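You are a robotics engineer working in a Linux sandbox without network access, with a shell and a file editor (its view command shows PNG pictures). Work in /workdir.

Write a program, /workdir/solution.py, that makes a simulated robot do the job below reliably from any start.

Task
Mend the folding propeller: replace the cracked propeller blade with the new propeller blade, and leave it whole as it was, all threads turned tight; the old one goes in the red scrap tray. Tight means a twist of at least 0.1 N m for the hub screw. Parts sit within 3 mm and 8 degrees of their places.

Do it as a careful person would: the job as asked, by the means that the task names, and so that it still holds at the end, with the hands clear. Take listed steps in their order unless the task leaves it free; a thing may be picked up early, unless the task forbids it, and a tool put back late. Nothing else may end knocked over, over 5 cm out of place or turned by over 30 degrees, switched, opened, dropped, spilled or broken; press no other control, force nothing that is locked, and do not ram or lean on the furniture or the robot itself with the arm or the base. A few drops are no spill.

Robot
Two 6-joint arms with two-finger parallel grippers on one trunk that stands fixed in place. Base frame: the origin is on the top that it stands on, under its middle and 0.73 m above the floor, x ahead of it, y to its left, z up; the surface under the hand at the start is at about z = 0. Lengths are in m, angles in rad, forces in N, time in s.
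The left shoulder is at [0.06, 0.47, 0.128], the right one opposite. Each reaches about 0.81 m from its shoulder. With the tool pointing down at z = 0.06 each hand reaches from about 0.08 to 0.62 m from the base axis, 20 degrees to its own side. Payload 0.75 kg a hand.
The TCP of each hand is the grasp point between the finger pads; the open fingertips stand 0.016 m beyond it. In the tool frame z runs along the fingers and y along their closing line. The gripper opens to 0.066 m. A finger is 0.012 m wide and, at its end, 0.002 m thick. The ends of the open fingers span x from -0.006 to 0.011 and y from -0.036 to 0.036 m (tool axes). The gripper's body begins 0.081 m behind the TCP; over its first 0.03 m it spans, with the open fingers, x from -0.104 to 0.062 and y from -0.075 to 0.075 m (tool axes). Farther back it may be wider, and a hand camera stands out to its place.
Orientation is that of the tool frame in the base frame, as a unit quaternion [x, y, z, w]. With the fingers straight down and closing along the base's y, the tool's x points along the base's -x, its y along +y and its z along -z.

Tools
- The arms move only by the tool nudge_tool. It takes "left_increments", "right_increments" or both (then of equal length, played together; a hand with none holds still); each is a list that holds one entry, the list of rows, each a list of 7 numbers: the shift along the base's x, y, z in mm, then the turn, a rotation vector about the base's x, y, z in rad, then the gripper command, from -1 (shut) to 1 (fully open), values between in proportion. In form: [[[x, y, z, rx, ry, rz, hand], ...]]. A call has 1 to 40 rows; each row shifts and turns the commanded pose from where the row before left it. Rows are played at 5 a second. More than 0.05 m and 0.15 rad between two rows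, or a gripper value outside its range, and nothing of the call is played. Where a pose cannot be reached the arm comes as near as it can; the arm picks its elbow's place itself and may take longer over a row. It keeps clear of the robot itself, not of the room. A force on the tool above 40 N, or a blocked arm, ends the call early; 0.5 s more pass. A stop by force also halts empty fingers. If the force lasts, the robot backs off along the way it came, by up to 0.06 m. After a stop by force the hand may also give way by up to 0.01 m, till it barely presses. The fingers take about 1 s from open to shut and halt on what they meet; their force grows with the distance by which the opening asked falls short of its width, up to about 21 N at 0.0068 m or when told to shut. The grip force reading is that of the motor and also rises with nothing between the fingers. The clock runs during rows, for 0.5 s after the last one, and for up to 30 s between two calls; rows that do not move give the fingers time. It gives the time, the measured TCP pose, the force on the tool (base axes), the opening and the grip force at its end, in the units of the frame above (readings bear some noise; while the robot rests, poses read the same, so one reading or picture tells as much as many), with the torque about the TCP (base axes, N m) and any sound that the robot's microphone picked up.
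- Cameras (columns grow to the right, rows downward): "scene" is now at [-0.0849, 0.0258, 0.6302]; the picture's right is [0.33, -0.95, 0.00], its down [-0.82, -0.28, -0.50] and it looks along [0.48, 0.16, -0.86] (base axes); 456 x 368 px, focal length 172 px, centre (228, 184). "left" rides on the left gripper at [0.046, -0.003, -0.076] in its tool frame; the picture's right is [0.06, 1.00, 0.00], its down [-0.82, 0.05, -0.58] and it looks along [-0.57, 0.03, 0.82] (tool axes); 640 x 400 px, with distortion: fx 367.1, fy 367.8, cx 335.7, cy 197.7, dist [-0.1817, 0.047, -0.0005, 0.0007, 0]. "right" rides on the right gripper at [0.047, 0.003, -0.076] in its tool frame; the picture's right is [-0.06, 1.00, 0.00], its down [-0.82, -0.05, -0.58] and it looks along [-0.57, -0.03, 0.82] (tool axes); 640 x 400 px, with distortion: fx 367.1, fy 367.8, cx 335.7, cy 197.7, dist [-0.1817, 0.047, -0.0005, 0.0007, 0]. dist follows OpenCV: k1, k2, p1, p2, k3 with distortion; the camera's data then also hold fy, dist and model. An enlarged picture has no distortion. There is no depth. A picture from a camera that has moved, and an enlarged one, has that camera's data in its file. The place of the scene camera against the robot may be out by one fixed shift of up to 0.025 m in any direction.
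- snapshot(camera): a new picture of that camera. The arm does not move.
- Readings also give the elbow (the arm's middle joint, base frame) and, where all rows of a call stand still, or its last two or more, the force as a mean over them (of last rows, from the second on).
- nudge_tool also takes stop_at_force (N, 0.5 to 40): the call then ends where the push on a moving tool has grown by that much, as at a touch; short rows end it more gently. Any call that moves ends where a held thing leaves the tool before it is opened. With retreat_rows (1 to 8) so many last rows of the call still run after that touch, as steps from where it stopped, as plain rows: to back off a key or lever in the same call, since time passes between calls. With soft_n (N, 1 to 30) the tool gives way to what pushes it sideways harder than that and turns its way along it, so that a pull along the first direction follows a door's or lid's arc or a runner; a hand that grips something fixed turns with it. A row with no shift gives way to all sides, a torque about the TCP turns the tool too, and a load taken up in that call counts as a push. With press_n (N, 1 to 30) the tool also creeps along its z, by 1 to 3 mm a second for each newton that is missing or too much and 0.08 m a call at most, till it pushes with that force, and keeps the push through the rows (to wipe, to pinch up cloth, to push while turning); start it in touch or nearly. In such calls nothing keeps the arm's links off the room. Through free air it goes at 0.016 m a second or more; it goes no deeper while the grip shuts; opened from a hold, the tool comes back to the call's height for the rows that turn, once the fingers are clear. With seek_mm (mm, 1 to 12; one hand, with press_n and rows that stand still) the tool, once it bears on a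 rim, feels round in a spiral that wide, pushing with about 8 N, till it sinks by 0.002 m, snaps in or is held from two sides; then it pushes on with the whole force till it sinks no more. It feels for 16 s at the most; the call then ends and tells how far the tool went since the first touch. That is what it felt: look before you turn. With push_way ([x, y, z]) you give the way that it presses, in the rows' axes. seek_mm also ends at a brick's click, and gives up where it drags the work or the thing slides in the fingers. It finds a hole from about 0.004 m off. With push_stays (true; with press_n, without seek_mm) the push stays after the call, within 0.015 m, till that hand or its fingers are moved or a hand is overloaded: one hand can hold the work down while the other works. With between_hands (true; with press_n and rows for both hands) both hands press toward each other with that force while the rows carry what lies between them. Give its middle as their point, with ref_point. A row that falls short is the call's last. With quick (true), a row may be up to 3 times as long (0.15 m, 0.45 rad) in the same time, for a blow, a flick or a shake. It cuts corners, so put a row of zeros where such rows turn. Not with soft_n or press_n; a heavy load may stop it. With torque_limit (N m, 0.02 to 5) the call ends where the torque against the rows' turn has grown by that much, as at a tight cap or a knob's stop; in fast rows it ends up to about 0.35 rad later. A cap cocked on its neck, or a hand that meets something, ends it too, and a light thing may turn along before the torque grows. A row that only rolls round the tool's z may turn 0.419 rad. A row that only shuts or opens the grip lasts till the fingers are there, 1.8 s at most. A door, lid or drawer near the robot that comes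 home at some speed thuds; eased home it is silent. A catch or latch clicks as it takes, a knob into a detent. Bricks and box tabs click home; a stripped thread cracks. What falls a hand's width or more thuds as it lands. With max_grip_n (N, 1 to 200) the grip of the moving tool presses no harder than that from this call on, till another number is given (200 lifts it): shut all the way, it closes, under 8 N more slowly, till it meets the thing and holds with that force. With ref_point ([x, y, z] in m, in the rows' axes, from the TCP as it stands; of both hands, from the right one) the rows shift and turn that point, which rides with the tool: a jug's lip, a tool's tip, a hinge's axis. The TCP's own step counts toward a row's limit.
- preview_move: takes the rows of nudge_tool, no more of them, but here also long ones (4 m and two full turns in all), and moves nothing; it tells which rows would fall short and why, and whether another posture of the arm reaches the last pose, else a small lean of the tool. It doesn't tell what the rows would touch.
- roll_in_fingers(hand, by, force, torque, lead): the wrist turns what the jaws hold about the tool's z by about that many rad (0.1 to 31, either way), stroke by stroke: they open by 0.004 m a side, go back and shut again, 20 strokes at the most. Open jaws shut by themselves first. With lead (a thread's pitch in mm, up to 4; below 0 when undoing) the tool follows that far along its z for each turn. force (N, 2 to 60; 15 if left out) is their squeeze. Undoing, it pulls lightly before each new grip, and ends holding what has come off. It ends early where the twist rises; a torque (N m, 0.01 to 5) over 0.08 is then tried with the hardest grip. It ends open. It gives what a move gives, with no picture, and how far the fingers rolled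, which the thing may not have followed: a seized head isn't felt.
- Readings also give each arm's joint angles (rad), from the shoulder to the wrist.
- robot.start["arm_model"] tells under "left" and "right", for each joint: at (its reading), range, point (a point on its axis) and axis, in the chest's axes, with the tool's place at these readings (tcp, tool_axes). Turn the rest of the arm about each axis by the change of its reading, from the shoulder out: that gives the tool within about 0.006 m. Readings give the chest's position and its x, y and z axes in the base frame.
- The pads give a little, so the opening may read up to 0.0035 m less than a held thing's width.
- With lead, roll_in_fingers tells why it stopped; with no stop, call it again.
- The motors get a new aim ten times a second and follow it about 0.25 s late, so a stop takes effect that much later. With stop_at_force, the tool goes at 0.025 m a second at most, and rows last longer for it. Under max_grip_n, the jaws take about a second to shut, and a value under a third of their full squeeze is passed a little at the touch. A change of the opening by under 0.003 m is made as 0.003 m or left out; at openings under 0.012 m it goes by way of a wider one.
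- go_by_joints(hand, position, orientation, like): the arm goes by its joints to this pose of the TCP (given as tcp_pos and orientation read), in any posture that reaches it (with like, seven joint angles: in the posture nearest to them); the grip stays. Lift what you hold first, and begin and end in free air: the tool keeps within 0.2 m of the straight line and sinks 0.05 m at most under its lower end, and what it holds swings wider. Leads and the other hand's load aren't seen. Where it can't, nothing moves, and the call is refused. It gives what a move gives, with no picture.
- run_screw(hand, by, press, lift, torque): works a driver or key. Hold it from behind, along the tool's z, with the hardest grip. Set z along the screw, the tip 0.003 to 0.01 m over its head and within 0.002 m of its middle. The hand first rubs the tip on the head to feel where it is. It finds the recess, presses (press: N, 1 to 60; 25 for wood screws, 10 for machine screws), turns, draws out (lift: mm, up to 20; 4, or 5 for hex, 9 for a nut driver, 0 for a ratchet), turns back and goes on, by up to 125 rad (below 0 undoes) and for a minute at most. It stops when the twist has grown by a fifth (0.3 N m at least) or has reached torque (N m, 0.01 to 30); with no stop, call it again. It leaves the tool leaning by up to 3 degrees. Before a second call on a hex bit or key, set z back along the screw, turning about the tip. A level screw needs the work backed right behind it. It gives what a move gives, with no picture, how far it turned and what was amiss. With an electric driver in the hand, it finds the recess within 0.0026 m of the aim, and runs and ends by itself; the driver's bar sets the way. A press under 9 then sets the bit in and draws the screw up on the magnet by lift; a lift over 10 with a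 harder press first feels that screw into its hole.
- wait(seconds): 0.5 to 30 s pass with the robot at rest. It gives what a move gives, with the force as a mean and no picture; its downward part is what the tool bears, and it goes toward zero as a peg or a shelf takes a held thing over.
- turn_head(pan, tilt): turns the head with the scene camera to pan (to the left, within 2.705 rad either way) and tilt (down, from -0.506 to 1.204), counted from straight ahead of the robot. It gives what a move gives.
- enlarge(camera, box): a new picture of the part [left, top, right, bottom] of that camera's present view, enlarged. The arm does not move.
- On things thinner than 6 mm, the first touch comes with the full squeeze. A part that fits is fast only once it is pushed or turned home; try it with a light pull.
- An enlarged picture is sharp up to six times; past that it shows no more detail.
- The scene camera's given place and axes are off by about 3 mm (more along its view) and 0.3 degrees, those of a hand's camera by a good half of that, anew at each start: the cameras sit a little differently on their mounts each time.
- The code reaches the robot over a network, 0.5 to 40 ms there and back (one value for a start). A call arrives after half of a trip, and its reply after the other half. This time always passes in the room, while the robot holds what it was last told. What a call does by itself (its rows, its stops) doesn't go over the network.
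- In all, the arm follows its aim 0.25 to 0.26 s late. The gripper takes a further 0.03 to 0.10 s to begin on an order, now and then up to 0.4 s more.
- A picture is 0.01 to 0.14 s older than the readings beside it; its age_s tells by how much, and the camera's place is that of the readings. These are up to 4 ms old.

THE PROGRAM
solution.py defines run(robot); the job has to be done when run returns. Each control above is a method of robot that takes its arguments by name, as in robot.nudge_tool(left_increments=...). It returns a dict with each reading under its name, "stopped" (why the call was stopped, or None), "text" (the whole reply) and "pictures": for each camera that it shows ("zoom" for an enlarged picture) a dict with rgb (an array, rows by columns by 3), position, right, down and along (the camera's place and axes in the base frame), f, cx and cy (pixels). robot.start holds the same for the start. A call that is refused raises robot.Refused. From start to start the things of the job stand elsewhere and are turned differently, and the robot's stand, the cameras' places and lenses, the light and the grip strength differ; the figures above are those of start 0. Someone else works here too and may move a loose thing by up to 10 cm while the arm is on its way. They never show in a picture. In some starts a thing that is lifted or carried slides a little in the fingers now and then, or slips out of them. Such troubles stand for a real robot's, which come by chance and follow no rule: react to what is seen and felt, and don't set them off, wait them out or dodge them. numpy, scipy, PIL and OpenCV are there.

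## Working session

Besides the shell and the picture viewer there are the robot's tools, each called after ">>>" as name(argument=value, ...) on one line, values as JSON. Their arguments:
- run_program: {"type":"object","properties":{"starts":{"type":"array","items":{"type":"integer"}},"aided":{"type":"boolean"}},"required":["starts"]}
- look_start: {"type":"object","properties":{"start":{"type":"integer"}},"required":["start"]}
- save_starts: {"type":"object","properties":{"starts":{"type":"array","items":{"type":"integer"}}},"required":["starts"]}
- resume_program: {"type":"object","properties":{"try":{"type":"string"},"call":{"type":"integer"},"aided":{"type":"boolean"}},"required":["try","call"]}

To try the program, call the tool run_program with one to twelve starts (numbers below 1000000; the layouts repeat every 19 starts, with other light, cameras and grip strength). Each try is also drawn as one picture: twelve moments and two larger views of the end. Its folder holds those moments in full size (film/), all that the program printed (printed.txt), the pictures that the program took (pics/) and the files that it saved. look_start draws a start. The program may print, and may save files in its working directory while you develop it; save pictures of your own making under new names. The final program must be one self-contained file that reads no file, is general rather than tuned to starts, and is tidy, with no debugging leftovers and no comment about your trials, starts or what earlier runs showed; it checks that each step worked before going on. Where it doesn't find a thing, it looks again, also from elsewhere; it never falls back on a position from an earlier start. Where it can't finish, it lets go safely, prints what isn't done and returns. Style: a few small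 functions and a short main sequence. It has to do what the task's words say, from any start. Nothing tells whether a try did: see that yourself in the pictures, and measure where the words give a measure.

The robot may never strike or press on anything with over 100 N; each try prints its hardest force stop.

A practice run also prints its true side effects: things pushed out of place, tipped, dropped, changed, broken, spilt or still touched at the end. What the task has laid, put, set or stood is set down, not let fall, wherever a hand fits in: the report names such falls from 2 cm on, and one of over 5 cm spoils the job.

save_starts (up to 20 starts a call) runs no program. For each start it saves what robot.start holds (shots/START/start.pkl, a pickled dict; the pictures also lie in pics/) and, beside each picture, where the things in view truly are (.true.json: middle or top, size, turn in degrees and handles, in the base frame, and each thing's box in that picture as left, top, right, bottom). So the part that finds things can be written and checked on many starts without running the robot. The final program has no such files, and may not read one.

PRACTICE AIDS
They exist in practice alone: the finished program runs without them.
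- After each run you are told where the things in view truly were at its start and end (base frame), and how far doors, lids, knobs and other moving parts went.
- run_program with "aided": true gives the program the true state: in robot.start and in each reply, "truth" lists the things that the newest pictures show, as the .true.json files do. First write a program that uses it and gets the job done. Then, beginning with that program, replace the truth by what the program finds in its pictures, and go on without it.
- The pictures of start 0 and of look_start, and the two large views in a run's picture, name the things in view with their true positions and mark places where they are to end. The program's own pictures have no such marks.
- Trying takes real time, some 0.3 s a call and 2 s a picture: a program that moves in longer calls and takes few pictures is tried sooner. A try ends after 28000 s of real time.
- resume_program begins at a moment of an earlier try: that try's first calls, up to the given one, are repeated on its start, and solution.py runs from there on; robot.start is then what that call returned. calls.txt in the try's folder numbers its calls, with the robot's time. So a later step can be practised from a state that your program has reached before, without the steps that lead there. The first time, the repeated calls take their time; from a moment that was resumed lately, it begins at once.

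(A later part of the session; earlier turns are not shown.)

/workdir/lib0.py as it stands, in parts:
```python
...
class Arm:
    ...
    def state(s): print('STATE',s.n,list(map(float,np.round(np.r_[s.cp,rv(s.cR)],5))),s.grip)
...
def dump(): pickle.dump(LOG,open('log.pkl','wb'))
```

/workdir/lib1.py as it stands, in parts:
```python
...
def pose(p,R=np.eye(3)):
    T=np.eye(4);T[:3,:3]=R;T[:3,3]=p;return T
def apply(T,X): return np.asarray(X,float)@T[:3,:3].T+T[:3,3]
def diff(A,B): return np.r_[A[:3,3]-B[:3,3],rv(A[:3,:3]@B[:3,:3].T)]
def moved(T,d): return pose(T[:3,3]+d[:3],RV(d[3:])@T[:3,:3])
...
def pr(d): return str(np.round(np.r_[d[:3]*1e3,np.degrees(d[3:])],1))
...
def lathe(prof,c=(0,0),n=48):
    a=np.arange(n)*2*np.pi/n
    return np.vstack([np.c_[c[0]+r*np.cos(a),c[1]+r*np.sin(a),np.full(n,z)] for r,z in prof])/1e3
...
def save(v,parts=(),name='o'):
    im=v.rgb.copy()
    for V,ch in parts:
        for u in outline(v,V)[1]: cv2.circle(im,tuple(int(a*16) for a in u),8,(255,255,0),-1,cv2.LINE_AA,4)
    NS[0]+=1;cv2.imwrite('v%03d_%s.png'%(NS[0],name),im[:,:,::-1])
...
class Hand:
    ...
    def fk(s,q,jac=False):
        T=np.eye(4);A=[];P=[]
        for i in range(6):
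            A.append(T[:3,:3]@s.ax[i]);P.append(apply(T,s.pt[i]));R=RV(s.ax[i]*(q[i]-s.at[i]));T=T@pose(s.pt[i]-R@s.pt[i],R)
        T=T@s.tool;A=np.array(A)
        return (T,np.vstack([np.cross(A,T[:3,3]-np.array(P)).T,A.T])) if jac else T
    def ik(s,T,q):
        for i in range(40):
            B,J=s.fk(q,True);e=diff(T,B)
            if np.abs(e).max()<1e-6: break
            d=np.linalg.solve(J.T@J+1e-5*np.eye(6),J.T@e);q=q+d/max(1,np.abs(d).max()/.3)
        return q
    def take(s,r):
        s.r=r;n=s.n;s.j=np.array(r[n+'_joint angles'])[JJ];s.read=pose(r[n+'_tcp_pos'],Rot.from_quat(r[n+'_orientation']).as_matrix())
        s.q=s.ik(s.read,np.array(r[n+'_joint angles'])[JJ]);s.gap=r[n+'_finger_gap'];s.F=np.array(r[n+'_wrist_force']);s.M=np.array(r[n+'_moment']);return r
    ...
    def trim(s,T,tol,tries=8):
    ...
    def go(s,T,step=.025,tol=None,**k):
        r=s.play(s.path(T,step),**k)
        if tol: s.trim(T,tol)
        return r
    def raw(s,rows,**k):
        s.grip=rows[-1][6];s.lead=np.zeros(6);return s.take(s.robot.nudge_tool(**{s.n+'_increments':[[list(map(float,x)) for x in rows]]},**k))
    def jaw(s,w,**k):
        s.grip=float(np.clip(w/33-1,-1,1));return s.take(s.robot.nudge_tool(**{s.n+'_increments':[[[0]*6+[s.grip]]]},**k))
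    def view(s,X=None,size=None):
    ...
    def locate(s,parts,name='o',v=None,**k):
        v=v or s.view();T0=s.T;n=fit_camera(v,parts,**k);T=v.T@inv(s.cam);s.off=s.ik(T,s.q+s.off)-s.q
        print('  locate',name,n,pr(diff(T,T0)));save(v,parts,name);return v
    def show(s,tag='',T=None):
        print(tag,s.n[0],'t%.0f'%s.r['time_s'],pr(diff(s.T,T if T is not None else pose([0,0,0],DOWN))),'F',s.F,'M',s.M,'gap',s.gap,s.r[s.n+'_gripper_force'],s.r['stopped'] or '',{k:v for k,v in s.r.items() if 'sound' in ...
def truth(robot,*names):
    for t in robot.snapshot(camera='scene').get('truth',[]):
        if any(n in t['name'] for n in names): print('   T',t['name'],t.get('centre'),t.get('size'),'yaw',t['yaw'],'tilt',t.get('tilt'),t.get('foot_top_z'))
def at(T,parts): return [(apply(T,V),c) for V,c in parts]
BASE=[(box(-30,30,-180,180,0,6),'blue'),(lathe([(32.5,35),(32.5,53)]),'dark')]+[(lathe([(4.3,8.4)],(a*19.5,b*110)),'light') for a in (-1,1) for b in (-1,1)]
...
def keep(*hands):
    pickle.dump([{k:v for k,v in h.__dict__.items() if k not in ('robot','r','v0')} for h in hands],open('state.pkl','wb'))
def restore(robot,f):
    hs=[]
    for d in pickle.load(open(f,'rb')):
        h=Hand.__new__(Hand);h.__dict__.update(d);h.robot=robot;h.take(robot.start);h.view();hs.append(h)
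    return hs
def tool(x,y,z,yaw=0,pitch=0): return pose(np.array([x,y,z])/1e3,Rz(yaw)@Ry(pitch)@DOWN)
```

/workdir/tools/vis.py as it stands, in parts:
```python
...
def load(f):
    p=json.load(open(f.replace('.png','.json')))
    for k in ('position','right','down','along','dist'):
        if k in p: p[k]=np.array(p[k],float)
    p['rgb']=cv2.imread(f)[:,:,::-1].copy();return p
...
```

```bash
cd /workdir && ls && cat lib1.py && cat e.py
```

```text
e.py
lib0.py
lib1.py
pics
runs
shots
solution.py
start0
t1.py
t2.py
tools
import numpy as np, cv2, pickle
from scipy.spatial.transform import Rotation as Rot
from scipy.ndimage import map_coordinates
np.set_printoptions(precision=4,suppress=True,linewidth=170)
inv=np.linalg.inv
def RV(v): return Rot.from_rotvec(v).as_matrix()
def rv(R): return Rot.from_matrix(R).as_rotvec()
def Rz(a): return RV([0,0,a])
def Ry(a): return RV([0,a,0])
def pose(p,R=np.eye(3)):
    T=np.eye(4);T[:3,:3]=R;T[:3,3]=p;return T
def apply(T,X): return np.asarray(X,float)@T[:3,:3].T+T[:3,3]
def diff(A,B): return np.r_[A[:3,3]-B[:3,3],rv(A[:3,:3]@B[:3,:3].T)]
def moved(T,d): return pose(T[:3,3]+d[:3],RV(d[3:])@T[:3,:3])
def up(T,mm): return pose(np.array([0,0,mm])/1e3)@T
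def pr(d): return str(np.round(np.r_[d[:3]*1e3,np.degrees(d[3:])],1))
DOWN=np.diag([-1.,1,-1])
class View:
    def __init__(s,p):
        s.rgb=p['rgb'];s.f=np.array([p['f'],p.get('fy',p['f'])]);s.c=np.array([p['cx'],p['cy']])-0.5;s.dist=p.get('dist')
        s.T=pose(p['position'],Rot.from_matrix(np.array([p['right'],p['down'],p['along']]).T).as_matrix());s.T0=s.T.copy()
        im=cv2.GaussianBlur(s.rgb.astype(np.float32),(0,0),0.8);r,g,b=im.transpose(2,0,1);t=r+g+b+40
        s.ch=dict(orange=np.clip((r-np.maximum(g,b))/t*4,0,1),blue=np.clip((b-g)/t*6,-.4,.4),solid=-np.clip((g-np.maximum(r,b))/t*10,0,.8),light=np.log(t),dark=-np.log(t))
    def pix(s,P):
        x=P[...,:2]/np.maximum(P[...,2:],1e-3)
        if s.dist is not None:
            k1,k2,p1,p2,_=s.dist;r2=(x*x).sum(-1,keepdims=True);a,b=x[...,:1],x[...,1:]
            x=x*(1+k1*r2+k2*r2*r2)+np.concatenate([2*p1*a*b+p2*(r2+2*a*a),p1*(r2+2*b*b)+2*p2*a*b],-1)
        return x*s.f+s.c
    def proj(s,X,T=None): return s.pix(apply(inv(s.T if T is None else T),X))
def lathe(prof,c=(0,0),n=48):
    a=np.arange(n)*2*np.pi/n
    return np.vstack([np.c_[c[0]+r*np.cos(a),c[1]+r*np.sin(a),np.full(n,z)] for r,z in prof])/1e3
def box(x0,x1,y0,y1,z0,z1): return np.array([[x,y,z] for x in (x0,x1) for y in (y0,y1) for z in (z0,z1)])/1e3
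def outline(v,V,step=5):
    P=apply(inv(v.T),V);x=(P[:,:2]/np.maximum(P[:,2:],.01)*v.f).astype(np.float32)
    h=cv2.convexHull(x,returnPoints=False).ravel();x=x[h]
    d=np.roll(x,-1,0)-x;L=np.linalg.norm(d,axis=1)+1e-9;c=np.r_[0,np.cumsum(L)]
    n=int(np.clip(c[-1]/step,12,300));sv=(np.arange(n)+.5)*c[-1]/n;i=np.searchsorted(c,sv)-1;w=((sv-c[i])/L[i])[:,None]
    A,B=h[i],np.roll(h,-1)[i]
    Q=P[A]*(1-w)+P[B]*w;u=v.pix(Q);t=v.pix(Q+(P[B]-P[A])*1e-3)-u;t/=np.linalg.norm(t,axis=1,keepdims=True)+1e-12
    ok=(Q[:,2]>.02)&(np.abs(Q[:,:2]/Q[:,2:]).max(1)<1.3)&(u>2).all(1)&(u<np.array(v.rgb.shape[1::-1])-3).all(1)
    return apply(v.T,Q[ok]),u[ok],np.c_[t[:,1],-t[:,0]][ok]
def edges(v,ch,u,n,reach,least=0.06):
    s=np.arange(-reach-1,reach+1.01,.5);g=u[:,None]+s[None,:,None]*n[:,None]
    p=map_coordinates(v.ch['light' if ch=='any' else ch],[g[...,1],g[...,0]],order=1,mode='nearest')
    d=p[:,:-4]-p[:,4:];s=s[2:-2]
    if ch=='any': d=np.abs(d)
    k=np.clip((d*(1-.4*(s/reach)**2)).argmax(1),1,len(s)-2);i=np.arange(len(u));a,b,c=d[i,k-1],d[i,k],d[i,k+1]
    off=s[k]+.5*np.clip(.5*(a-c)/np.minimum(a-2*b+c,-1e-9),-1,1)
    return u+n*off[:,None],(b>least)&(np.abs(s[k])<reach-.6)
def fit_camera(v,parts,reaches=(12,8,5,3,2),sig=(.004,.01)):
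    T0=v.T.copy();P=np.diag(np.repeat([1/sig[0],1/sig[1]],3)**2)*10
    for reach in reaches:
        X,E,N=[],[],[]
        for V,ch in parts:
            x,u,n=outline(v,V)
            if len(u):
                e,ok=edges(v,ch,u,n,reach);X.append(x[ok]);E.append(e[ok]);N.append(n[ok])
        X,E,N=map(np.vstack,(X,E,N))
        res=lambda d:((v.proj(X,moved(v.T,d))-E)*N).sum(1)
        r=res(np.zeros(6));J=np.array([(res(e*1e-6)-r)/1e-6 for e in np.eye(6)]).T;d=np.zeros(6);d0=diff(v.T,T0)
        for it in range(10):
            W=1/(1+((r+J@d)/max(reach/2*.8**it,.5))**2)**2
            d=-np.linalg.solve(J.T@(J*W[:,None])+P,J.T@(W*r)+P@d0)
        v.T=moved(v.T,d)
    return int((np.abs(r+J@d)<.8).sum()),len(r)
NS=[0]
def save(v,parts=(),name='o'):
    im=v.rgb.copy()
    for V,ch in parts:
        for u in outline(v,V)[1]: cv2.circle(im,tuple(int(a*16) for a in u),8,(255,255,0),-1,cv2.LINE_AA,4)
    NS[0]+=1;cv2.imwrite('v%03d_%s.png'%(NS[0],name),im[:,:,::-1])
LOG=[];ERR=[];JIT=np.array([.5,1.5,1.5,1,1,1])/1e3
JJ=[0,1,3,4,5,6]
class Hand:
    split=1;jit=1;hold=0
    def __init__(s,robot,name,model):
        s.robot=robot;s.n=name;m=model[name]
        s.at=np.array(m['at'])[JJ];s.pt=np.array(m['point'])[JJ]+[0,0,.128];s.ax=np.array(m['axis'])[JJ];s.ax/=np.linalg.norm(s.ax,axis=1)[:,None]
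        s.tool=pose(np.array(m['tcp'])+[0,0,.128],Rot.from_matrix(np.array(m['tool_axes']).T).as_matrix())
        s.off=np.zeros(6);s.band=np.array([3,13,9,3,5,3])/1e3;s.lead=np.zeros(6);s.grip=1;s.take(robot.start);s.c=s.q.copy();s.lo=np.array([-4,-15,-22,-2,-2,-4])/1e3;s.hi=np.array([2,14,-2,4,9,2])/1e3;s.sgn=-1 if name=='left' else 1;s.mount=np.zeros(3)
    def fk(s,q,jac=False):
        T=np.eye(4);A=[];P=[]
        for i in range(6):
            A.append(T[:3,:3]@s.ax[i]);P.append(apply(T,s.pt[i]));R=RV(s.ax[i]*(q[i]-s.at[i]));T=T@pose(s.pt[i]-R@s.pt[i],R)
        T=T@s.tool;A=np.array(A)
        return (T,np.vstack([np.cross(A,T[:3,3]-np.array(P)).T,A.T])) if jac else T
    def ik(s,T,q):
        for i in range(40):
            B,J=s.fk(q,True);e=diff(T,B)
            if np.abs(e).max()<1e-6: break
            d=np.linalg.solve(J.T@J+1e-5*np.eye(6),J.T@e);q=q+d/max(1,np.abs(d).max()/.3)
        return q
    def take(s,r):
        s.r=r;n=s.n;s.j=np.array(r[n+'_joint angles'])[JJ];s.read=pose(r[n+'_tcp_pos'],Rot.from_quat(r[n+'_orientation']).as_matrix())
        s.q=s.ik(s.read,np.array(r[n+'_joint angles'])[JJ]);s.gap=r[n+'_finger_gap'];s.F=np.array(r[n+'_wrist_force']);s.M=np.array(r[n+'_moment']);return r
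    @property
    def T(s): return s.fk(s.q+s.off)
    def play(s,qs,grip=None,hold=0,**k):
        s.grip=s.grip if grip is None else grip
        q=s.q;lead=s.lead;j0=s.j;q0=s.q;c0=q+lead*s.band;A=s.fk(c0);rows=[]
        want=qs[-1]-q0
        for qn in qs:
            lead=np.clip(lead+(qn-q)/.0005,-1,1);q=qn;c=q+lead*s.band;B=s.fk(c);d=diff(B,A);A=B
            rows.append([*map(float,d[:3]*1e3),*map(float,d[3:]),float(s.grip)])
        if len(rows)==1 and s.split>1: rows=[[a/s.split for a in rows[0][:6]]+rows[0][6:]]*s.split
        rows+=[[0]*6+[float(s.grip)]]*hold
        for i in range(0,len(rows),40): r=s.take(s.robot.nudge_tool(**{s.n+'_increments':[rows[i:i+40]]},**k))
        got=s.j-j0 if np.abs(want).max()<.15 else s.q-q0
        s.lag=c-q0-got;l0=s.lead;s.lead=np.clip(s.lag/s.band,-1,1)
        s.lead=np.where((np.abs(got)>.004)&(got*lead>0),lead,s.lead)
        LOG.append(dict(want=want,got=got,dc=c-c0,l0=l0,l1=lead,N=len(qs),q=s.q,band=s.band))
        if r['stopped']: s.lead=np.zeros(6)
        return r
    def path(s,T,step):
        A=s.T;d=diff(T,A);n=int(max(1,np.ceil(np.linalg.norm(d[:3])/step),np.ceil(np.linalg.norm(d[3:])/.1)));q=s.q+s.off;qs=[]
        for i in range(n): q=s.ik(moved(A,d*(i+1)/n),q);qs.append(q-s.off)
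        return qs
    def trim(s,T,tol,tries=8):
        W=np.array([1/.4e-3,1/.4e-3,1/.8e-3,1/.01,1/.01,1/.01])/tol
        for i in range(tries):
            B,J=s.fk(s.q+s.off,True);e=diff(T,B)*W;J=J*W[:,None]
            ERR.append((i,*diff(T,B)))
            if np.linalg.norm(e)<1.3: break
            best=(1e9,None)
            for m in range(1,64):
                use=[j for j in range(6) if m>>j&1];d=np.zeros(6);d[use]=np.linalg.solve(J[:,use].T@J[:,use]+np.eye(len(use))/.03**2,J[:,use].T@e)
                cost=((e-J@d)**2).sum()+(d@d)/.03**2+((J*JIT*s.jit*np.where(d*s.lead>.8*np.abs(d),1,1.5))[:,use]**2).sum()
                if cost<best[0]: best=(cost,d)
            s.play([s.q+best[1]],hold=s.hold)
    def go(s,T,step=.025,tol=None,**k):
        r=s.play(s.path(T,step),**k)
        if tol: s.trim(T,tol)
        return r
    def raw(s,rows,**k):
        s.grip=rows[-1][6];s.lead=np.zeros(6);return s.take(s.robot.nudge_tool(**{s.n+'_increments':[[list(map(float,x)) for x in rows]]},**k))
    def jaw(s,w,**k):
        s.grip=float(np.clip(w/33-1,-1,1));return s.take(s.robot.nudge_tool(**{s.n+'_increments':[[[0]*6+[s.grip]]]},**k))
    def view(s,X=None,size=None):
        if X is None: p=s.robot.snapshot(camera=s.n)['pictures'][s.n]
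        else:
            v=View(s.robot.start['pictures'][s.n]) if not hasattr(s,'v0') else s.v0
            u=v.proj(X,s.T@s.cam);h=size/1e3*367/np.linalg.norm(X-(s.T@s.cam)[:3,3]);h=np.array([h,h*.625]);u=np.clip(u,h,[640,400]-h)
            p=s.robot.enlarge(camera=s.n,box=[int(a) for a in np.r_[u-h,u+h]])['pictures']['zoom']
        v=View(p)
        if X is None: s.v0=v
        if not hasattr(s,'cam'): s.cam=pose(s.mount)@inv(s.read)@v.T0
        s.q=s.ik(v.T0@inv(s.cam)@pose(s.mount),s.q)
        v.T=s.T@s.cam;return v
    def locate(s,parts,name='o',v=None,**k):
        v=v or s.view();T0=s.T;n=fit_camera(v,parts,**k);T=v.T@inv(s.cam);s.off=s.ik(T,s.q+s.off)-s.q
        print('  locate',name,n,pr(diff(T,T0)));save(v,parts,name);return v
    def show(s,tag='',T=None):
        print(tag,s.n[0],'t%.0f'%s.r['time_s'],pr(diff(s.T,T if T is not None else pose([0,0,0],DOWN))),'F',s.F,'M',s.M,'gap',s.gap,s.r[s.n+'_gripper_force'],s.r['stopped'] or '',{k:v for k,v in s.r.items() if 'sound' in k or 'heard' in k or 'micro' in k} or '')
def truth(robot,*names):
    for t in robot.snapshot(camera='scene').get('truth',[]):
        if any(n in t['name'] for n in names): print('   T',t['name'],t.get('centre'),t.get('size'),'yaw',t['yaw'],'tilt',t.get('tilt'),t.get('foot_top_z'))
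def at(T,parts): return [(apply(T,V),c) for V,c in parts]
BASE=[(box(-30,30,-180,180,0,6),'blue'),(lathe([(32.5,35),(32.5,53)]),'dark')]+[(lathe([(4.3,8.4)],(a*19.5,b*110)),'light') for a in (-1,1) for b in (-1,1)]
CAP=[(lathe([(26.7,75),(26.7,82.3),(14.5,89.3)]),'orange'),(lathe([(14,89),(14,100),(11.4,106.2),(6.5,109.3),(2,111)]),'orange')]
def keep(*hands):
    pickle.dump([{k:v for k,v in h.__dict__.items() if k not in ('robot','r','v0')} for h in hands],open('state.pkl','wb'))
def restore(robot,f):
    hs=[]
    for d in pickle.load(open(f,'rb')):
        h=Hand.__new__(Hand);h.__dict__.update(d);h.robot=robot;h.take(robot.start);h.view();hs.append(h)
    return hs
def tool(x,y,z,yaw=0,pitch=0): return pose(np.array([x,y,z])/1e3,Rz(yaw)@Ry(pitch)@DOWN)
def run(robot):
    L=Hand(robot,'left',robot.start['arm_model']);R=Hand(robot,'right',robot.start['arm_model'])
    L.go(tool(250,300,250));b=R.band
    R.go(tool(220,-10,200,1.57))
    for sc,split,jit,hold in ((1,1,1,0),(.75,1,1,0),(1,4,1,0),(.75,4,1,0),(.75,4,0.01,0),(.75,4,.5,2)):
        R.band=b*sc;R.split=split;R.jit=jit;R.hold=hold;rng=np.random.default_rng(0);ERR.clear();c=np.array([200,10,120])
        for i in range(16):
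            d=rng.normal(size=3)*[1,3,6,0][i%4]+[0,0,10*(i%4==3)*(-1)**(i//4)]
            T=up(tool(*(c+d),1.57),0);R.go(T,step=.004);R.trim(T,1)
            e=diff(T,R.T);ERR.append((-1,*e))
        E=np.array(ERR);E[:,1:4]*=1e3;E[:,4:]*=57.3;print(sc,split,jit,hold,[int((E[:,0]==i).sum()) for i in range(8)],*[np.sqrt((E[E[:,0]==i,1:5]**2).mean(0)).round(1) for i in (0,1,-1)])
    pickle.dump(LOG,open('log.pkl','wb'))
```

View /workdir/start0/pics/000_right.png

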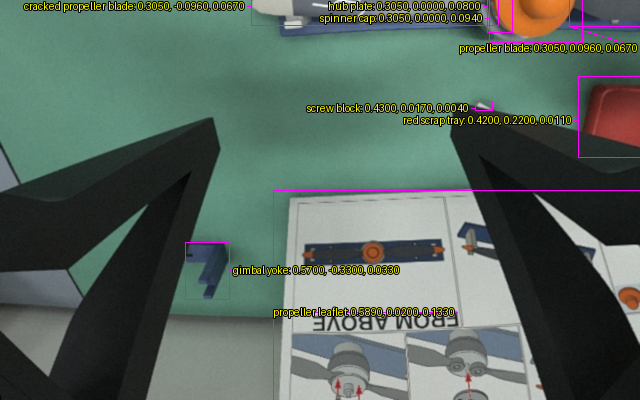

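```bash
cd /workdir && ls runs runs/010* runs/008_start0 && cat runs/010*/printed.txt | head -50 && cat tools/mont.py && cat shots/0/pics/*scene*.true.json | head -c 3500
```

```text
runs:
002_start0
003_start0
004_start0
005_start0
006_start0
007_start0
008_start0
009_start0
010_start0
011_start0
011_start1
011_start2
012_start1
012_start2

runs/008_start0:
T2.pkl
T4.pkl
T6.pkl
T8.pkl
calls.txt
film
film.png
pics
printed.txt
solution.py
state.pkl
v001_o.png
v002_o.png
v003_o.png
v004_o.png
v005_o.png
v006_o.png
v007_o.png
v008_o.png

runs/010_start0:
calls.txt
film
film.png
pics
printed.txt
solution.py
state.pkl
v001_o.png
v002_o.png
v003_o.png
v004_o.png
  locate o (137, 157) [-0.6  0.9 -1.4 -0.1  0.   0. ]
  locate o (133, 155) [-0.4  0.1 -0.  -0.1  0.   0. ]
  locate o (113, 138) [ 0.1 -0.4 -0.1 -0.   0.   0. ]
at r t110 [-0.  -0.7 -2.1 -0.2  0.1  0. ] F [ 9.2 20.8  1.4] M [-0.37  0.18  0.  ] gap 0.0182 0.0  
  locate o (130, 153) [ 0.2 -0.3  0.1 -0.   0.1  0. ]
at r t110 [ 0.7  0.5 -1.6 -0.2  0.2  0.1] F [ 9.2 20.8  1.4] M [-0.37  0.18  0.  ] gap 0.0182 0.0  
shut r t110 [ 0.3 -1.1 -1.9 -0.1  0.3  0. ] F [ 6.5 13.6  0.2] M [-0.26  0.02  0.01] gap 0.0097 20.8  
turn r t112 [ 0.7 -1.3 -1.8  0.5  0.8  8.1] F [ 9.6 18.3  2.5] M [-0.39  0.16 -0.04] gap 0.0097 21.4  
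turn r t113 [ 1.1 -1.5 -1.6  1.4  1.5 16.6] F [ 8.8 15.   0. ] M [-0.36 -0.01 -0.05] gap 0.0097 20.8  
turn r t114 [ 1.7 -1.6 -1.5  2.2  2.1 25.2] F [ 6.5 12.3  0.4] M [-0.38 -0.04 -0.04] gap 0.0097 20.9  
turn r t115 [ 2.3 -1.6 -0.9  2.9  2.3 33.9] F [-1.  -1.7 -2. ] M [ 0.38 -0.37 -0.04] gap 0.0092 21.0  
   T hub plate [0.305, 0.0, 0.08] [0.054, 0.054, 0.016] yaw -90.0 tilt 0 [0.072, 0.088]
   T hub screw [0.305, 0.018, 0.073] [0.011, 0.011, 0.015] yaw -90.0 tilt 0 [0.065, 0.08]
   T hub screw [0.305, -0.018, 0.073] [0.011, 0.011, 0.015] yaw -59.0 tilt 0 [0.065, 0.08]
import sys
from PIL import Image, ImageDraw
# usage: mont.py out cols scale files...
out,cols,sc=sys.argv[1],int(sys.argv[2]),float(sys.argv[3]); fs=sys.argv[4:]
ims=[Image.open(f).convert('RGB') for f in fs]
ims=[m.resize((int(m.width*sc),int(m.height*sc)),Image.LANCZOS) for m in ims]
w=max(m.width for m in ims);h=max(m.height for m in ims)
W=Image.new('RGB',(w*cols,h*((len(ims)+cols-1)//cols)))
for i,m in enumerate(ims):
    ImageDraw.Draw(m).text((3,3),'/'.join(fs[i].split('/')[-3:]).replace('/pics',''),fill=(255,255,0))
    W.paste(m,((i%cols)*w,(i//cols)*h))
W.save(out)
{"time_s": 0.0, "things": [{"name": "propeller blade", "centre": [0.305, 0.096, 0.067], "size": [0.18, 0.033, 0.01], "yaw": 90.0, "tilt": 0, "foot_top_z": [0.062, 0.072], "box": [225, 163, 263, 177]}, {"name": "propeller blade", "centre": [0.125, 0.093, 0.005], "size": [0.18, 0.033, 0.01], "yaw": -66.0, "tilt": 0, "foot_top_z": [0.0, 0.01], "box": [209, 211, 255, 220]}, {"name": "hub plate", "centre": [0.305, 0.0, 0.08], "size": [0.054, 0.054, 0.016], "yaw": -90.0, "tilt": 0, "foot_top_z": [0.072, 0.088]}, {"name": "spinner cap", "centre": [0.305, 0.0, 0.094], "size": [0.055, 0.055, 0.035], "yaw": -90.0, "tilt": 0, "foot_top_z": [0.076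, 0.112], "box": [263, 167, 277, 180]}, {"name": "cracked propeller blade", "centre": [0.305, -0.096, 0.067], "size": [0.18, 0.033, 0.01], "yaw": -90.0, "tilt": 0, "foot_top_z": [0.062, 0.072], "box": [275, 176, 317, 191]}, {"name": "scrap", "top": [0.42, 0.22, 0.004], "size": [0.224, 0.069], "yaw": -90.0}, {"name": "red scrap tray", "centre": [0.42, 0.22, 0.011], "size": [0.23, 0.075, 0.022], "yaw": -90.0, "tilt": 0, "foot_top_z": [0.0, 0.022], "box": [202, 138, 252, 163]}, {"name": "screw block", "centre": [0.43, 0.017, 0.004], "size": [0.07, 0.03, 0.007], "yaw": -120.0, "tilt": 0, "foot_top_z": [0.0, 0.007], "box": [261, 154, 276, 167]}, {"name": "propeller leaflet", "centre": [0.589, 0.02, 0.133], "size": [0.42, 0.193, 0.265], "yaw": -89.0, "tilt": 0, "foot_top_z": [0.0, 0.265], "box": [230, 73, 338, 162]}, {"name": "cross screwdriver", "centre": [0.115, -0.178, 0.015], "size": [0.204, 0.034, 0.031], "yaw": 106.0, "tilt": 0, "foot_top_z": [0.0, 0.031], "handles": [[0.13, -0.232, 0.015]], "box": [275, 236, 335, 246]}, {"name": "gimbal yoke", "centre": [0.57, -0.33, 0.033], "size": [0.096, 0.028, 0.066], "yaw": -92.0, "tilt": 0, "foot_top_z": [0.0, 0.066], "box": [336, 147, 368, 163]}, {"name": "camera lens", "centre": [0.41, 0.455, 0.015], "size": [0.038, 0.038, 0.03], "yaw": -90.0, "tilt": 0, "foot_top_z": [0.0, 0.03], "box": [177, 135, 186, 144]}, {"name": "lens cap", "centre": [0.225, 0.455, 0.006], "size": [0.044, 0.044, 0.011], "yaw": -90.0, "tilt": 0, "foot_top_z": [0.0, 0.011], "box": [158, 165, 168, 175]}]}
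```

```bash
cd /workdir && sed -n '/^def run/,$p' runs/010_start0/solution.py; grep -n "def roll" -A8 runs/010_start0/solution.py; sed -n '/^def run/,$p' runs/008_start0/solution.py; tail -5 runs/008_start0/calls.txt
```

```text
def run(robot):
    L,R=restore(robot,'/workdir/runs/008_start0/state.pkl')
    R.mount=np.array([0,-.8,-1.8])/1e3;R.cam=pose(R.mount)@R.cam
    H=pose([.305,0,0]);M=at(H,BASE+[(lathe([(27,72),(27,76)]),'solid')])
    def S(z,yaw): return H@tool(0,-18,z,yaw)
    R.go(S(125,1.57));R.locate(M);R.go(S(110,1.57),tol=.5);R.locate(M);R.jaw(18)
    R.go(S(100,1.57),tol=.5);R.locate(M)
    T=S(93,1.57);R.go(T,tol=.5,step=.003);R.show('at',T);R.locate(M);R.show('at',T);R.view(apply(H,[0,-.018,.078]),25)
    R.jaw(0);R.show('shut',T);R.view(apply(H,[0,-.018,.078]),25)
    keep(L,R)
    for i in range(4):
        R.raw([[0,0,0,0,0,.05,-1]]*3);R.show('turn',T)
    R.view(apply(H,[0,-.018,.078]),25);truth(robot,'hub')
    R.jaw(18);R.view(apply(H,[0,-.018,.078]),25)
def run(robot):
    L,R=restore(robot,'/workdir/runs/007_start0/state.pkl')
    H=pose([.305,0,0])
    R.go(tool(200,-100,140))
    T=tool(200,-100,45);R.go(T,tol=1);R.view()
    for z in (38,34,31,28): T=tool(200,-100,z);R.go(T,step=.002);R.show('down',T)
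    R.jaw(50);R.go(tool(200,-100,140));truth(robot,'spinner')
    R.jaw(66)
    for x,y,z,yaw,pit in ((-25,0,150,0,0),(0,0,115,0,0),(-40,0,120,0,-.5),(0,-20,125,1.57,0)):
        T=H@tool(x,y,z,yaw,pit);R.go(T,tol=1);v=R.locate(at(H,BASE));z=R.view(apply(H,[0,0,.075]),50);save(z)
        pickle.dump((v.T@inv(v.T0)),open('T%d.pkl'%NS[0],'wb'))
    keep(L,R)
130 89.8 s nudge_tool
131 90.5 s nudge_tool
132 91.2 s nudge_tool
133 91.3 s snapshot
134 91.3 s enlarge
```

```bash
cd /workdir && cat > e.py <<'E'
def run(robot):
    L,R=restore(robot,'/workdir/runs/008_start0/state.pkl')
    for h in (L,R): h.band=np.array([3,13,9,3,5,3])*.75e-3;h.lead=np.zeros(6)
    R.mount=np.array([0,-.8,-1.8])/1e3;R.cam=pose(R.mount)@R.cam
    H=pose([.305,0,0]);M=at(H,BASE+[(lathe([(27,72),(27,76)]),'solid')])
    def S(z,yaw): return H@tool(0,-18,z,yaw)
    R.go(S(125,1.57));R.locate(M);R.go(S(110,1.57),tol=1);R.locate(M);R.jaw(18)
    R.go(S(100,1.57),tol=1);R.locate(M)
    T=S(92.5,1.57);R.go(T,tol=1,step=.003);R.locate(M);R.trim(T,1);R.show('at',T)
    keep(L,R);print(R.j)
    for by in (-.6,-1.2,-3.14):
        r=R.take(robot.roll_in_fingers(hand='right',by=by,lead=-1));R.show('roll',T);print(R.j,r['text'][:300])
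        truth(robot,'screw ' ,'hub screw');save(R.view(apply(H,[0,-.018,.078]),30))
    print(r['text'])
E
cat lib1.py e.py > solution.py
```

```text
(no output)
```

>>> resume_program(try="runs/008_start0", call=134, aided=true)

```text
start 0: the program ran to its end; ended at 141 s after 44 calls; force stops 0; side effects: pr screw1 is still touched; picture: runs/013_start0/film.png
truly, at the start (base frame, m): propeller blade middle [0.305, 0.096, 0.067], turned 90.0 degrees; propeller blade middle [0.125, 0.093, 0.005], turned -66.0 degrees; hub plate middle [0.305, 0.0, 0.08], turned -90.0 degrees; spinner cap middle [0.305, 0.0, 0.094], turned -90.0 degrees; cracked propeller blade middle [0.305, -0.096, 0.067], turned -90.0 degrees; scrap top [0.42, 0.22, 0.004], turned -90.0 degrees; red scrap tray middle [0.42, 0.22, 0.011], turned -90.0 degrees; screw block middle [0.43, 0.017, 0.004], turned -120.0 degrees; propeller leaflet middle [0.589, 0.02, 0.133], turned -89.0 degrees; cross screwdriver middle [0.115, -0.178, 0.015], turned 106.0 degrees; gimbal yoke middle [0.57, -0.33, 0.033], turned -92.0 degrees; camera lens middle [0.41, 0.455, 0.015], turned -90.0 degrees; lens cap middle [0.225, 0.455, 0.006], turned -90.0 degrees
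truly, at the end (base frame, m): propeller blade middle [0.305, 0.096, 0.067], turned 90.0 degrees; propeller blade middle [0.125, 0.093, 0.005], turned -66.0 degrees; hub plate middle [0.305, 0.0, 0.08], turned -90.0 degrees; hub screw middle [0.305, 0.018, 0.073], turned -90.0 degrees; hub screw middle [0.305, -0.018, 0.073], turned -9.0 degrees; spinner cap middle [0.2, -0.109, 0.018], turned -89.0 degrees; cracked propeller blade middle [0.305, -0.096, 0.067], turned -90.0 degrees; scrap top [0.42, 0.22, 0.004], turned -90.0 degrees; cross screwdriver middle [0.115, -0.178, 0.015], turned 106.0 degrees; propeller leaflet middle [0.589, 0.02, 0.133], turned -89.0 degrees; red scrap tray middle [0.42, 0.22, 0.011], turned -90.0 degrees; lens cap middle [0.225, 0.455, 0.006], turned -90.0 degrees; camera lens middle [0.41, 0.455, 0.015], turned -90.0 degrees; large silver thumb nut middle [0.225, 0.53, 0.007], turned -90.0 degrees; survey camera middle [0.41, 0.565, 0.022], turned -90.0 degrees; pan motor middle [0.225, 0.605, 0.01], turned -90.0 degrees
011, 0.011, 0.015] yaw -78.0 tilt 0 [0.065, 0.08]
   T screw block [0.43, 0.017, 0.004] [0.07, 0.03, 0.007] yaw -120.0 tilt 0 [0.0, 0.007]
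roll r t127 [  2.7  -1.6   1.5  -0.5  -1.5 102.7] F [3.5 4.6 0.4] M [ 0.25 -0.03 -0.03] gap 0.0159 0.1  
[ 1.108  0.557  1.206 -0.047  1.29  -2.278] time_s: 127.2
left_tcp_pos: [0.2448, 0.2846, 0.2543]
left_orientation: [0.0, 1.0, -0.002, 0.001]
left_wrist_force: [0.4, 0.1, 0.0]
left_mean force: [0.04, 0.04, -0.22]
left_moment: [-0.01, 0.0, -0.01]
left_finger_gap: 0.066
left_gripper_force: 0.1
left_joint angles: [0.785, -0.321, 0.0, 1.817, 0.002
   T hub screw [0.305, 0.018, 0.073] [0.011, 0.011, 0.015] yaw -90.0 tilt 0 [0.065, 0.08]
   T hub screw [0.305, -0.018, 0.073] [0.011, 0.011, 0.015] yaw -14.0 tilt 0 [0.065, 0.08]
   T screw block [0.43, 0.017, 0.004] [0.07, 0.03, 0.007] yaw -120.0 tilt 0 [0.0, 0.007]
roll r t141 [  2.7  -2.8   2.9  -0.9  -1.2 127. ] F [2.8 5.3 3.8] M [-0.36  0.16 -0.01] gap 0.0 16.5 the grip shut on nothing 
[ 1.107  0.555  1.203 -0.049  1.299 -2.7  ] time_s: 140.6
left_tcp_pos: [0.2448, 0.2846, 0.2543]
left_orientation: [0.0, 1.0, -0.002, 0.001]
left_wrist_force: [0.4, 0.1, 0.4]
left_mean force: [-0.02, 0.09, 0.13]
left_moment: [-0.01, 0.0, 0.02]
left_finger_gap: 0.066
left_gripper_force: 0.0
left_joint angles: [0.785, -0.321, 0.0, 1.817, 0.002,
   T hub screw [0.305, 0.018, 0.073] [0.011, 0.011, 0.015] yaw -90.0 tilt 0 [0.065, 0.08]
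   T hub screw [0.305, -0.018, 0.073] [0.011, 0.011, 0.015] yaw -9.0 tilt 0 [0.065, 0.08]
   T screw block [0.43, 0.017, 0.004] [0.07, 0.03, 0.007] yaw -120.0 tilt 0 [0.0, 0.007]
time_s: 140.6
left_tcp_pos: [0.2448, 0.2846, 0.2543]
left_orientation: [0.0, 1.0, -0.002, 0.001]
left_wrist_force: [0.4, 0.1, 0.4]
left_mean force: [-0.02, 0.09, 0.13]
left_moment: [-0.01, 0.0, 0.02]
left_finger_gap: 0.066
left_gripper_force: 0.0
left_joint angles: [0.785, -0.321, 0.0, 1.817, 0.002, 1.642, 0.785]
left_elbow: [0.0331, 0.4972, 0.4319]
right_tcp_pos: [0.3014, -0.0088, 0.0969]
right_orientation: [0.942, 0.331, 0.047, -0.013]
right_wrist_force: [2.8, 5.3, 3.8]
right_mean force: [2.52, 4.74, 3.13]
right_moment: [-0.36, 0.16, -0.01]
right_finger_gap: 0.0
right_gripper_force: 16.5
right_joint angles: [1.107, 0.555, 0.0, 1.203, -0.049, 1.299, -2.7]
right_elbow: [0.1529, -0.283, 0.352]
chest position: [-0.0001, 0.0001, 0.1281]
chest axes: [[1.0, 0.0, 0.0], [0.0, 1.0, 0.0], [0.0, 0.0, 1.0]]
head pan, tilt: [0.0, 1.0]
fingers rolled: 0.0
strokes: 0
stopped: the grip shut on nothing
```

```bash
cd /workdir && grep -v "^left\|^right_\|^chest" runs/013_start0/printed.txt | cut -c1-200 | head -24; python tools/mont.py /tmp/m.png 3 0.6 runs/013_start0/v00[5-7]*.png
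```

```text
  locate o (136, 153) [-0.7  0.5 -1.3 -0.1  0.  -0. ]
  locate o (136, 157) [-0.1  0.4  0.2 -0.1 -0.  -0. ]
  locate o (114, 135) [-0.3 -0.7 -0.1 -0.   0.1  0. ]
  locate o (122, 147) [-0.1  0.1 -0.  -0.   0.1  0. ]
at r t114 [-0.1 -0.   0.   0.8 -0.8  0.2] F [ 2.2  3.4 -1.8] M [ 0.24 -0.15 -0.01] gap 0.0182 0.0  
[ 1.112  0.56   1.204 -0.042  1.292 -0.485]
roll r t120 [ 0.4 -1.3  0.3  0.6 -0.8 34.2] F [ 0.9  2.  -2.1] M [ 0.2  -0.22  0.05] gap 0.0173 0.0  
[ 1.108  0.557  1.21  -0.04   1.288 -1.082] time_s: 119.8
   T hub screw [0.305, 0.018, 0.073] [0.011, 0.011, 0.015] yaw -90.0 tilt 0 [0.065, 0.08]
   T hub screw [0.305, -0.018, 0.073] [0.011, 0.011, 0.015] yaw -78.0 tilt 0 [0.065, 0.08]
   T screw block [0.43, 0.017, 0.004] [0.07, 0.03, 0.007] yaw -120.0 tilt 0 [0.0, 0.007]
roll r t127 [  2.7  -1.6   1.5  -0.5  -1.5 102.7] F [3.5 4.6 0.4] M [ 0.25 -0.03 -0.03] gap 0.0159 0.1  
[ 1.108  0.557  1.206 -0.047  1.29  -2.278] time_s: 127.2
   T hub screw [0.305, 0.018, 0.073] [0.011, 0.011, 0.015] yaw -90.0 tilt 0 [0.065, 0.08]
   T hub screw [0.305, -0.018, 0.073] [0.011, 0.011, 0.015] yaw -14.0 tilt 0 [0.065, 0.08]
   T screw block [0.43, 0.017, 0.004] [0.07, 0.03, 0.007] yaw -120.0 tilt 0 [0.0, 0.007]
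roll r t141 [  2.7  -2.8   2.9  -0.9  -1.2 127. ] F [2.8 5.3 3.8] M [-0.36  0.16 -0.01] gap 0.0 16.5 the grip shut on nothing 
[ 1.107  0.555  1.203 -0.049  1.299 -2.7  ] time_s: 140.6
   T hub screw [0.305, 0.018, 0.073] [0.011, 0.011, 0.015] yaw -90.0 tilt 0 [0.065, 0.08]
   T hub screw [0.305, -0.018, 0.073] [0.011, 0.011, 0.015] yaw -9.0 tilt 0 [0.065, 0.08]
   T screw block [0.43, 0.017, 0.004] [0.07, 0.03, 0.007] yaw -120.0 tilt 0 [0.0, 0.007]
time_s: 140.6
head pan, tilt: [0.0, 1.0]
fingers rolled: 0.0
```

View /tmp/m.png

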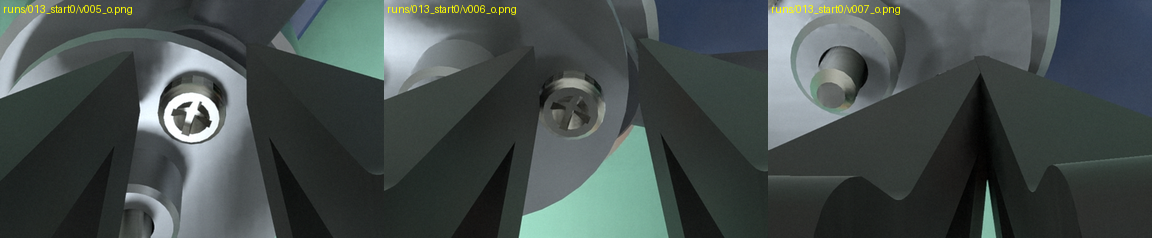

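```bash
cd /workdir
python -c "
import pickle
print([k for k in pickle.load(open('runs/008_start0/state.pkl','rb'))[1]])"; grep -n "roll_in" runs/013_start0/calls.txt; sed -n '/^class Hand/,/def view/p' lib0.py | cut -c1-220
cat > e.py <<'E'
def run(robot):
    L=Hand(robot,'left',robot.start['arm_model']);R=Hand(robot,'right',robot.start['arm_model'])
    print(robot.preview_move(right_increments=[[[0,0,0,0,0,0,1]]])['text'])
    print(robot.preview_move(right_increments=[[[900,0,0,0,0,0,1]]])['text'])
    L.go(tool(250,300,250))
    log=[];rng=np.random.default_rng(0)
    C=R.read.copy()
    def step(T,n):
        nonlocal C
        d=diff(T,C)/n;R.raw([[*d[:3]*1e3,*d[3:],1]]*n);C=T;log.append((C,R.read,R.j,R.F,R.M,R.ik(C,R.q),R.q,R.fk(R.q,True)[1]))
    for sync in (0,1):
        if sync:
            C=tool(250,-100,200);r=R.take(robot.go_by_joints(hand='right',position=list(C[:3,3]),orientation=list(Rot.from_matrix(C[:3,:3]).as_quat())));print(pr(diff(R.read,C)))
        for p in ((300,0,160,0),(300,0,160,1.57),(300,0,160,-1.57),(200,-150,80,0),(150,0,60,1.)):
            T=tool(*p);step(T,25)
            for i in range(12): step(moved(T,rng.normal(size=6)*[.008,.008,.008,.03,.03,.05]),3)
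    pickle.dump(log,open('log.pkl','wb'))
E
cat lib1.py e.py > solution.py
```

```text
['n', 'at', 'pt', 'ax', 'tool', 'off', 'band', 'lead', 'grip', 'read', 'q', 'gap', 'F', 'M', 'mount', 'cam', 'lag']
170:170 119.8 s roll_in_fingers
173:173 127.2 s roll_in_fingers
176:176 140.6 s roll_in_fingers
```

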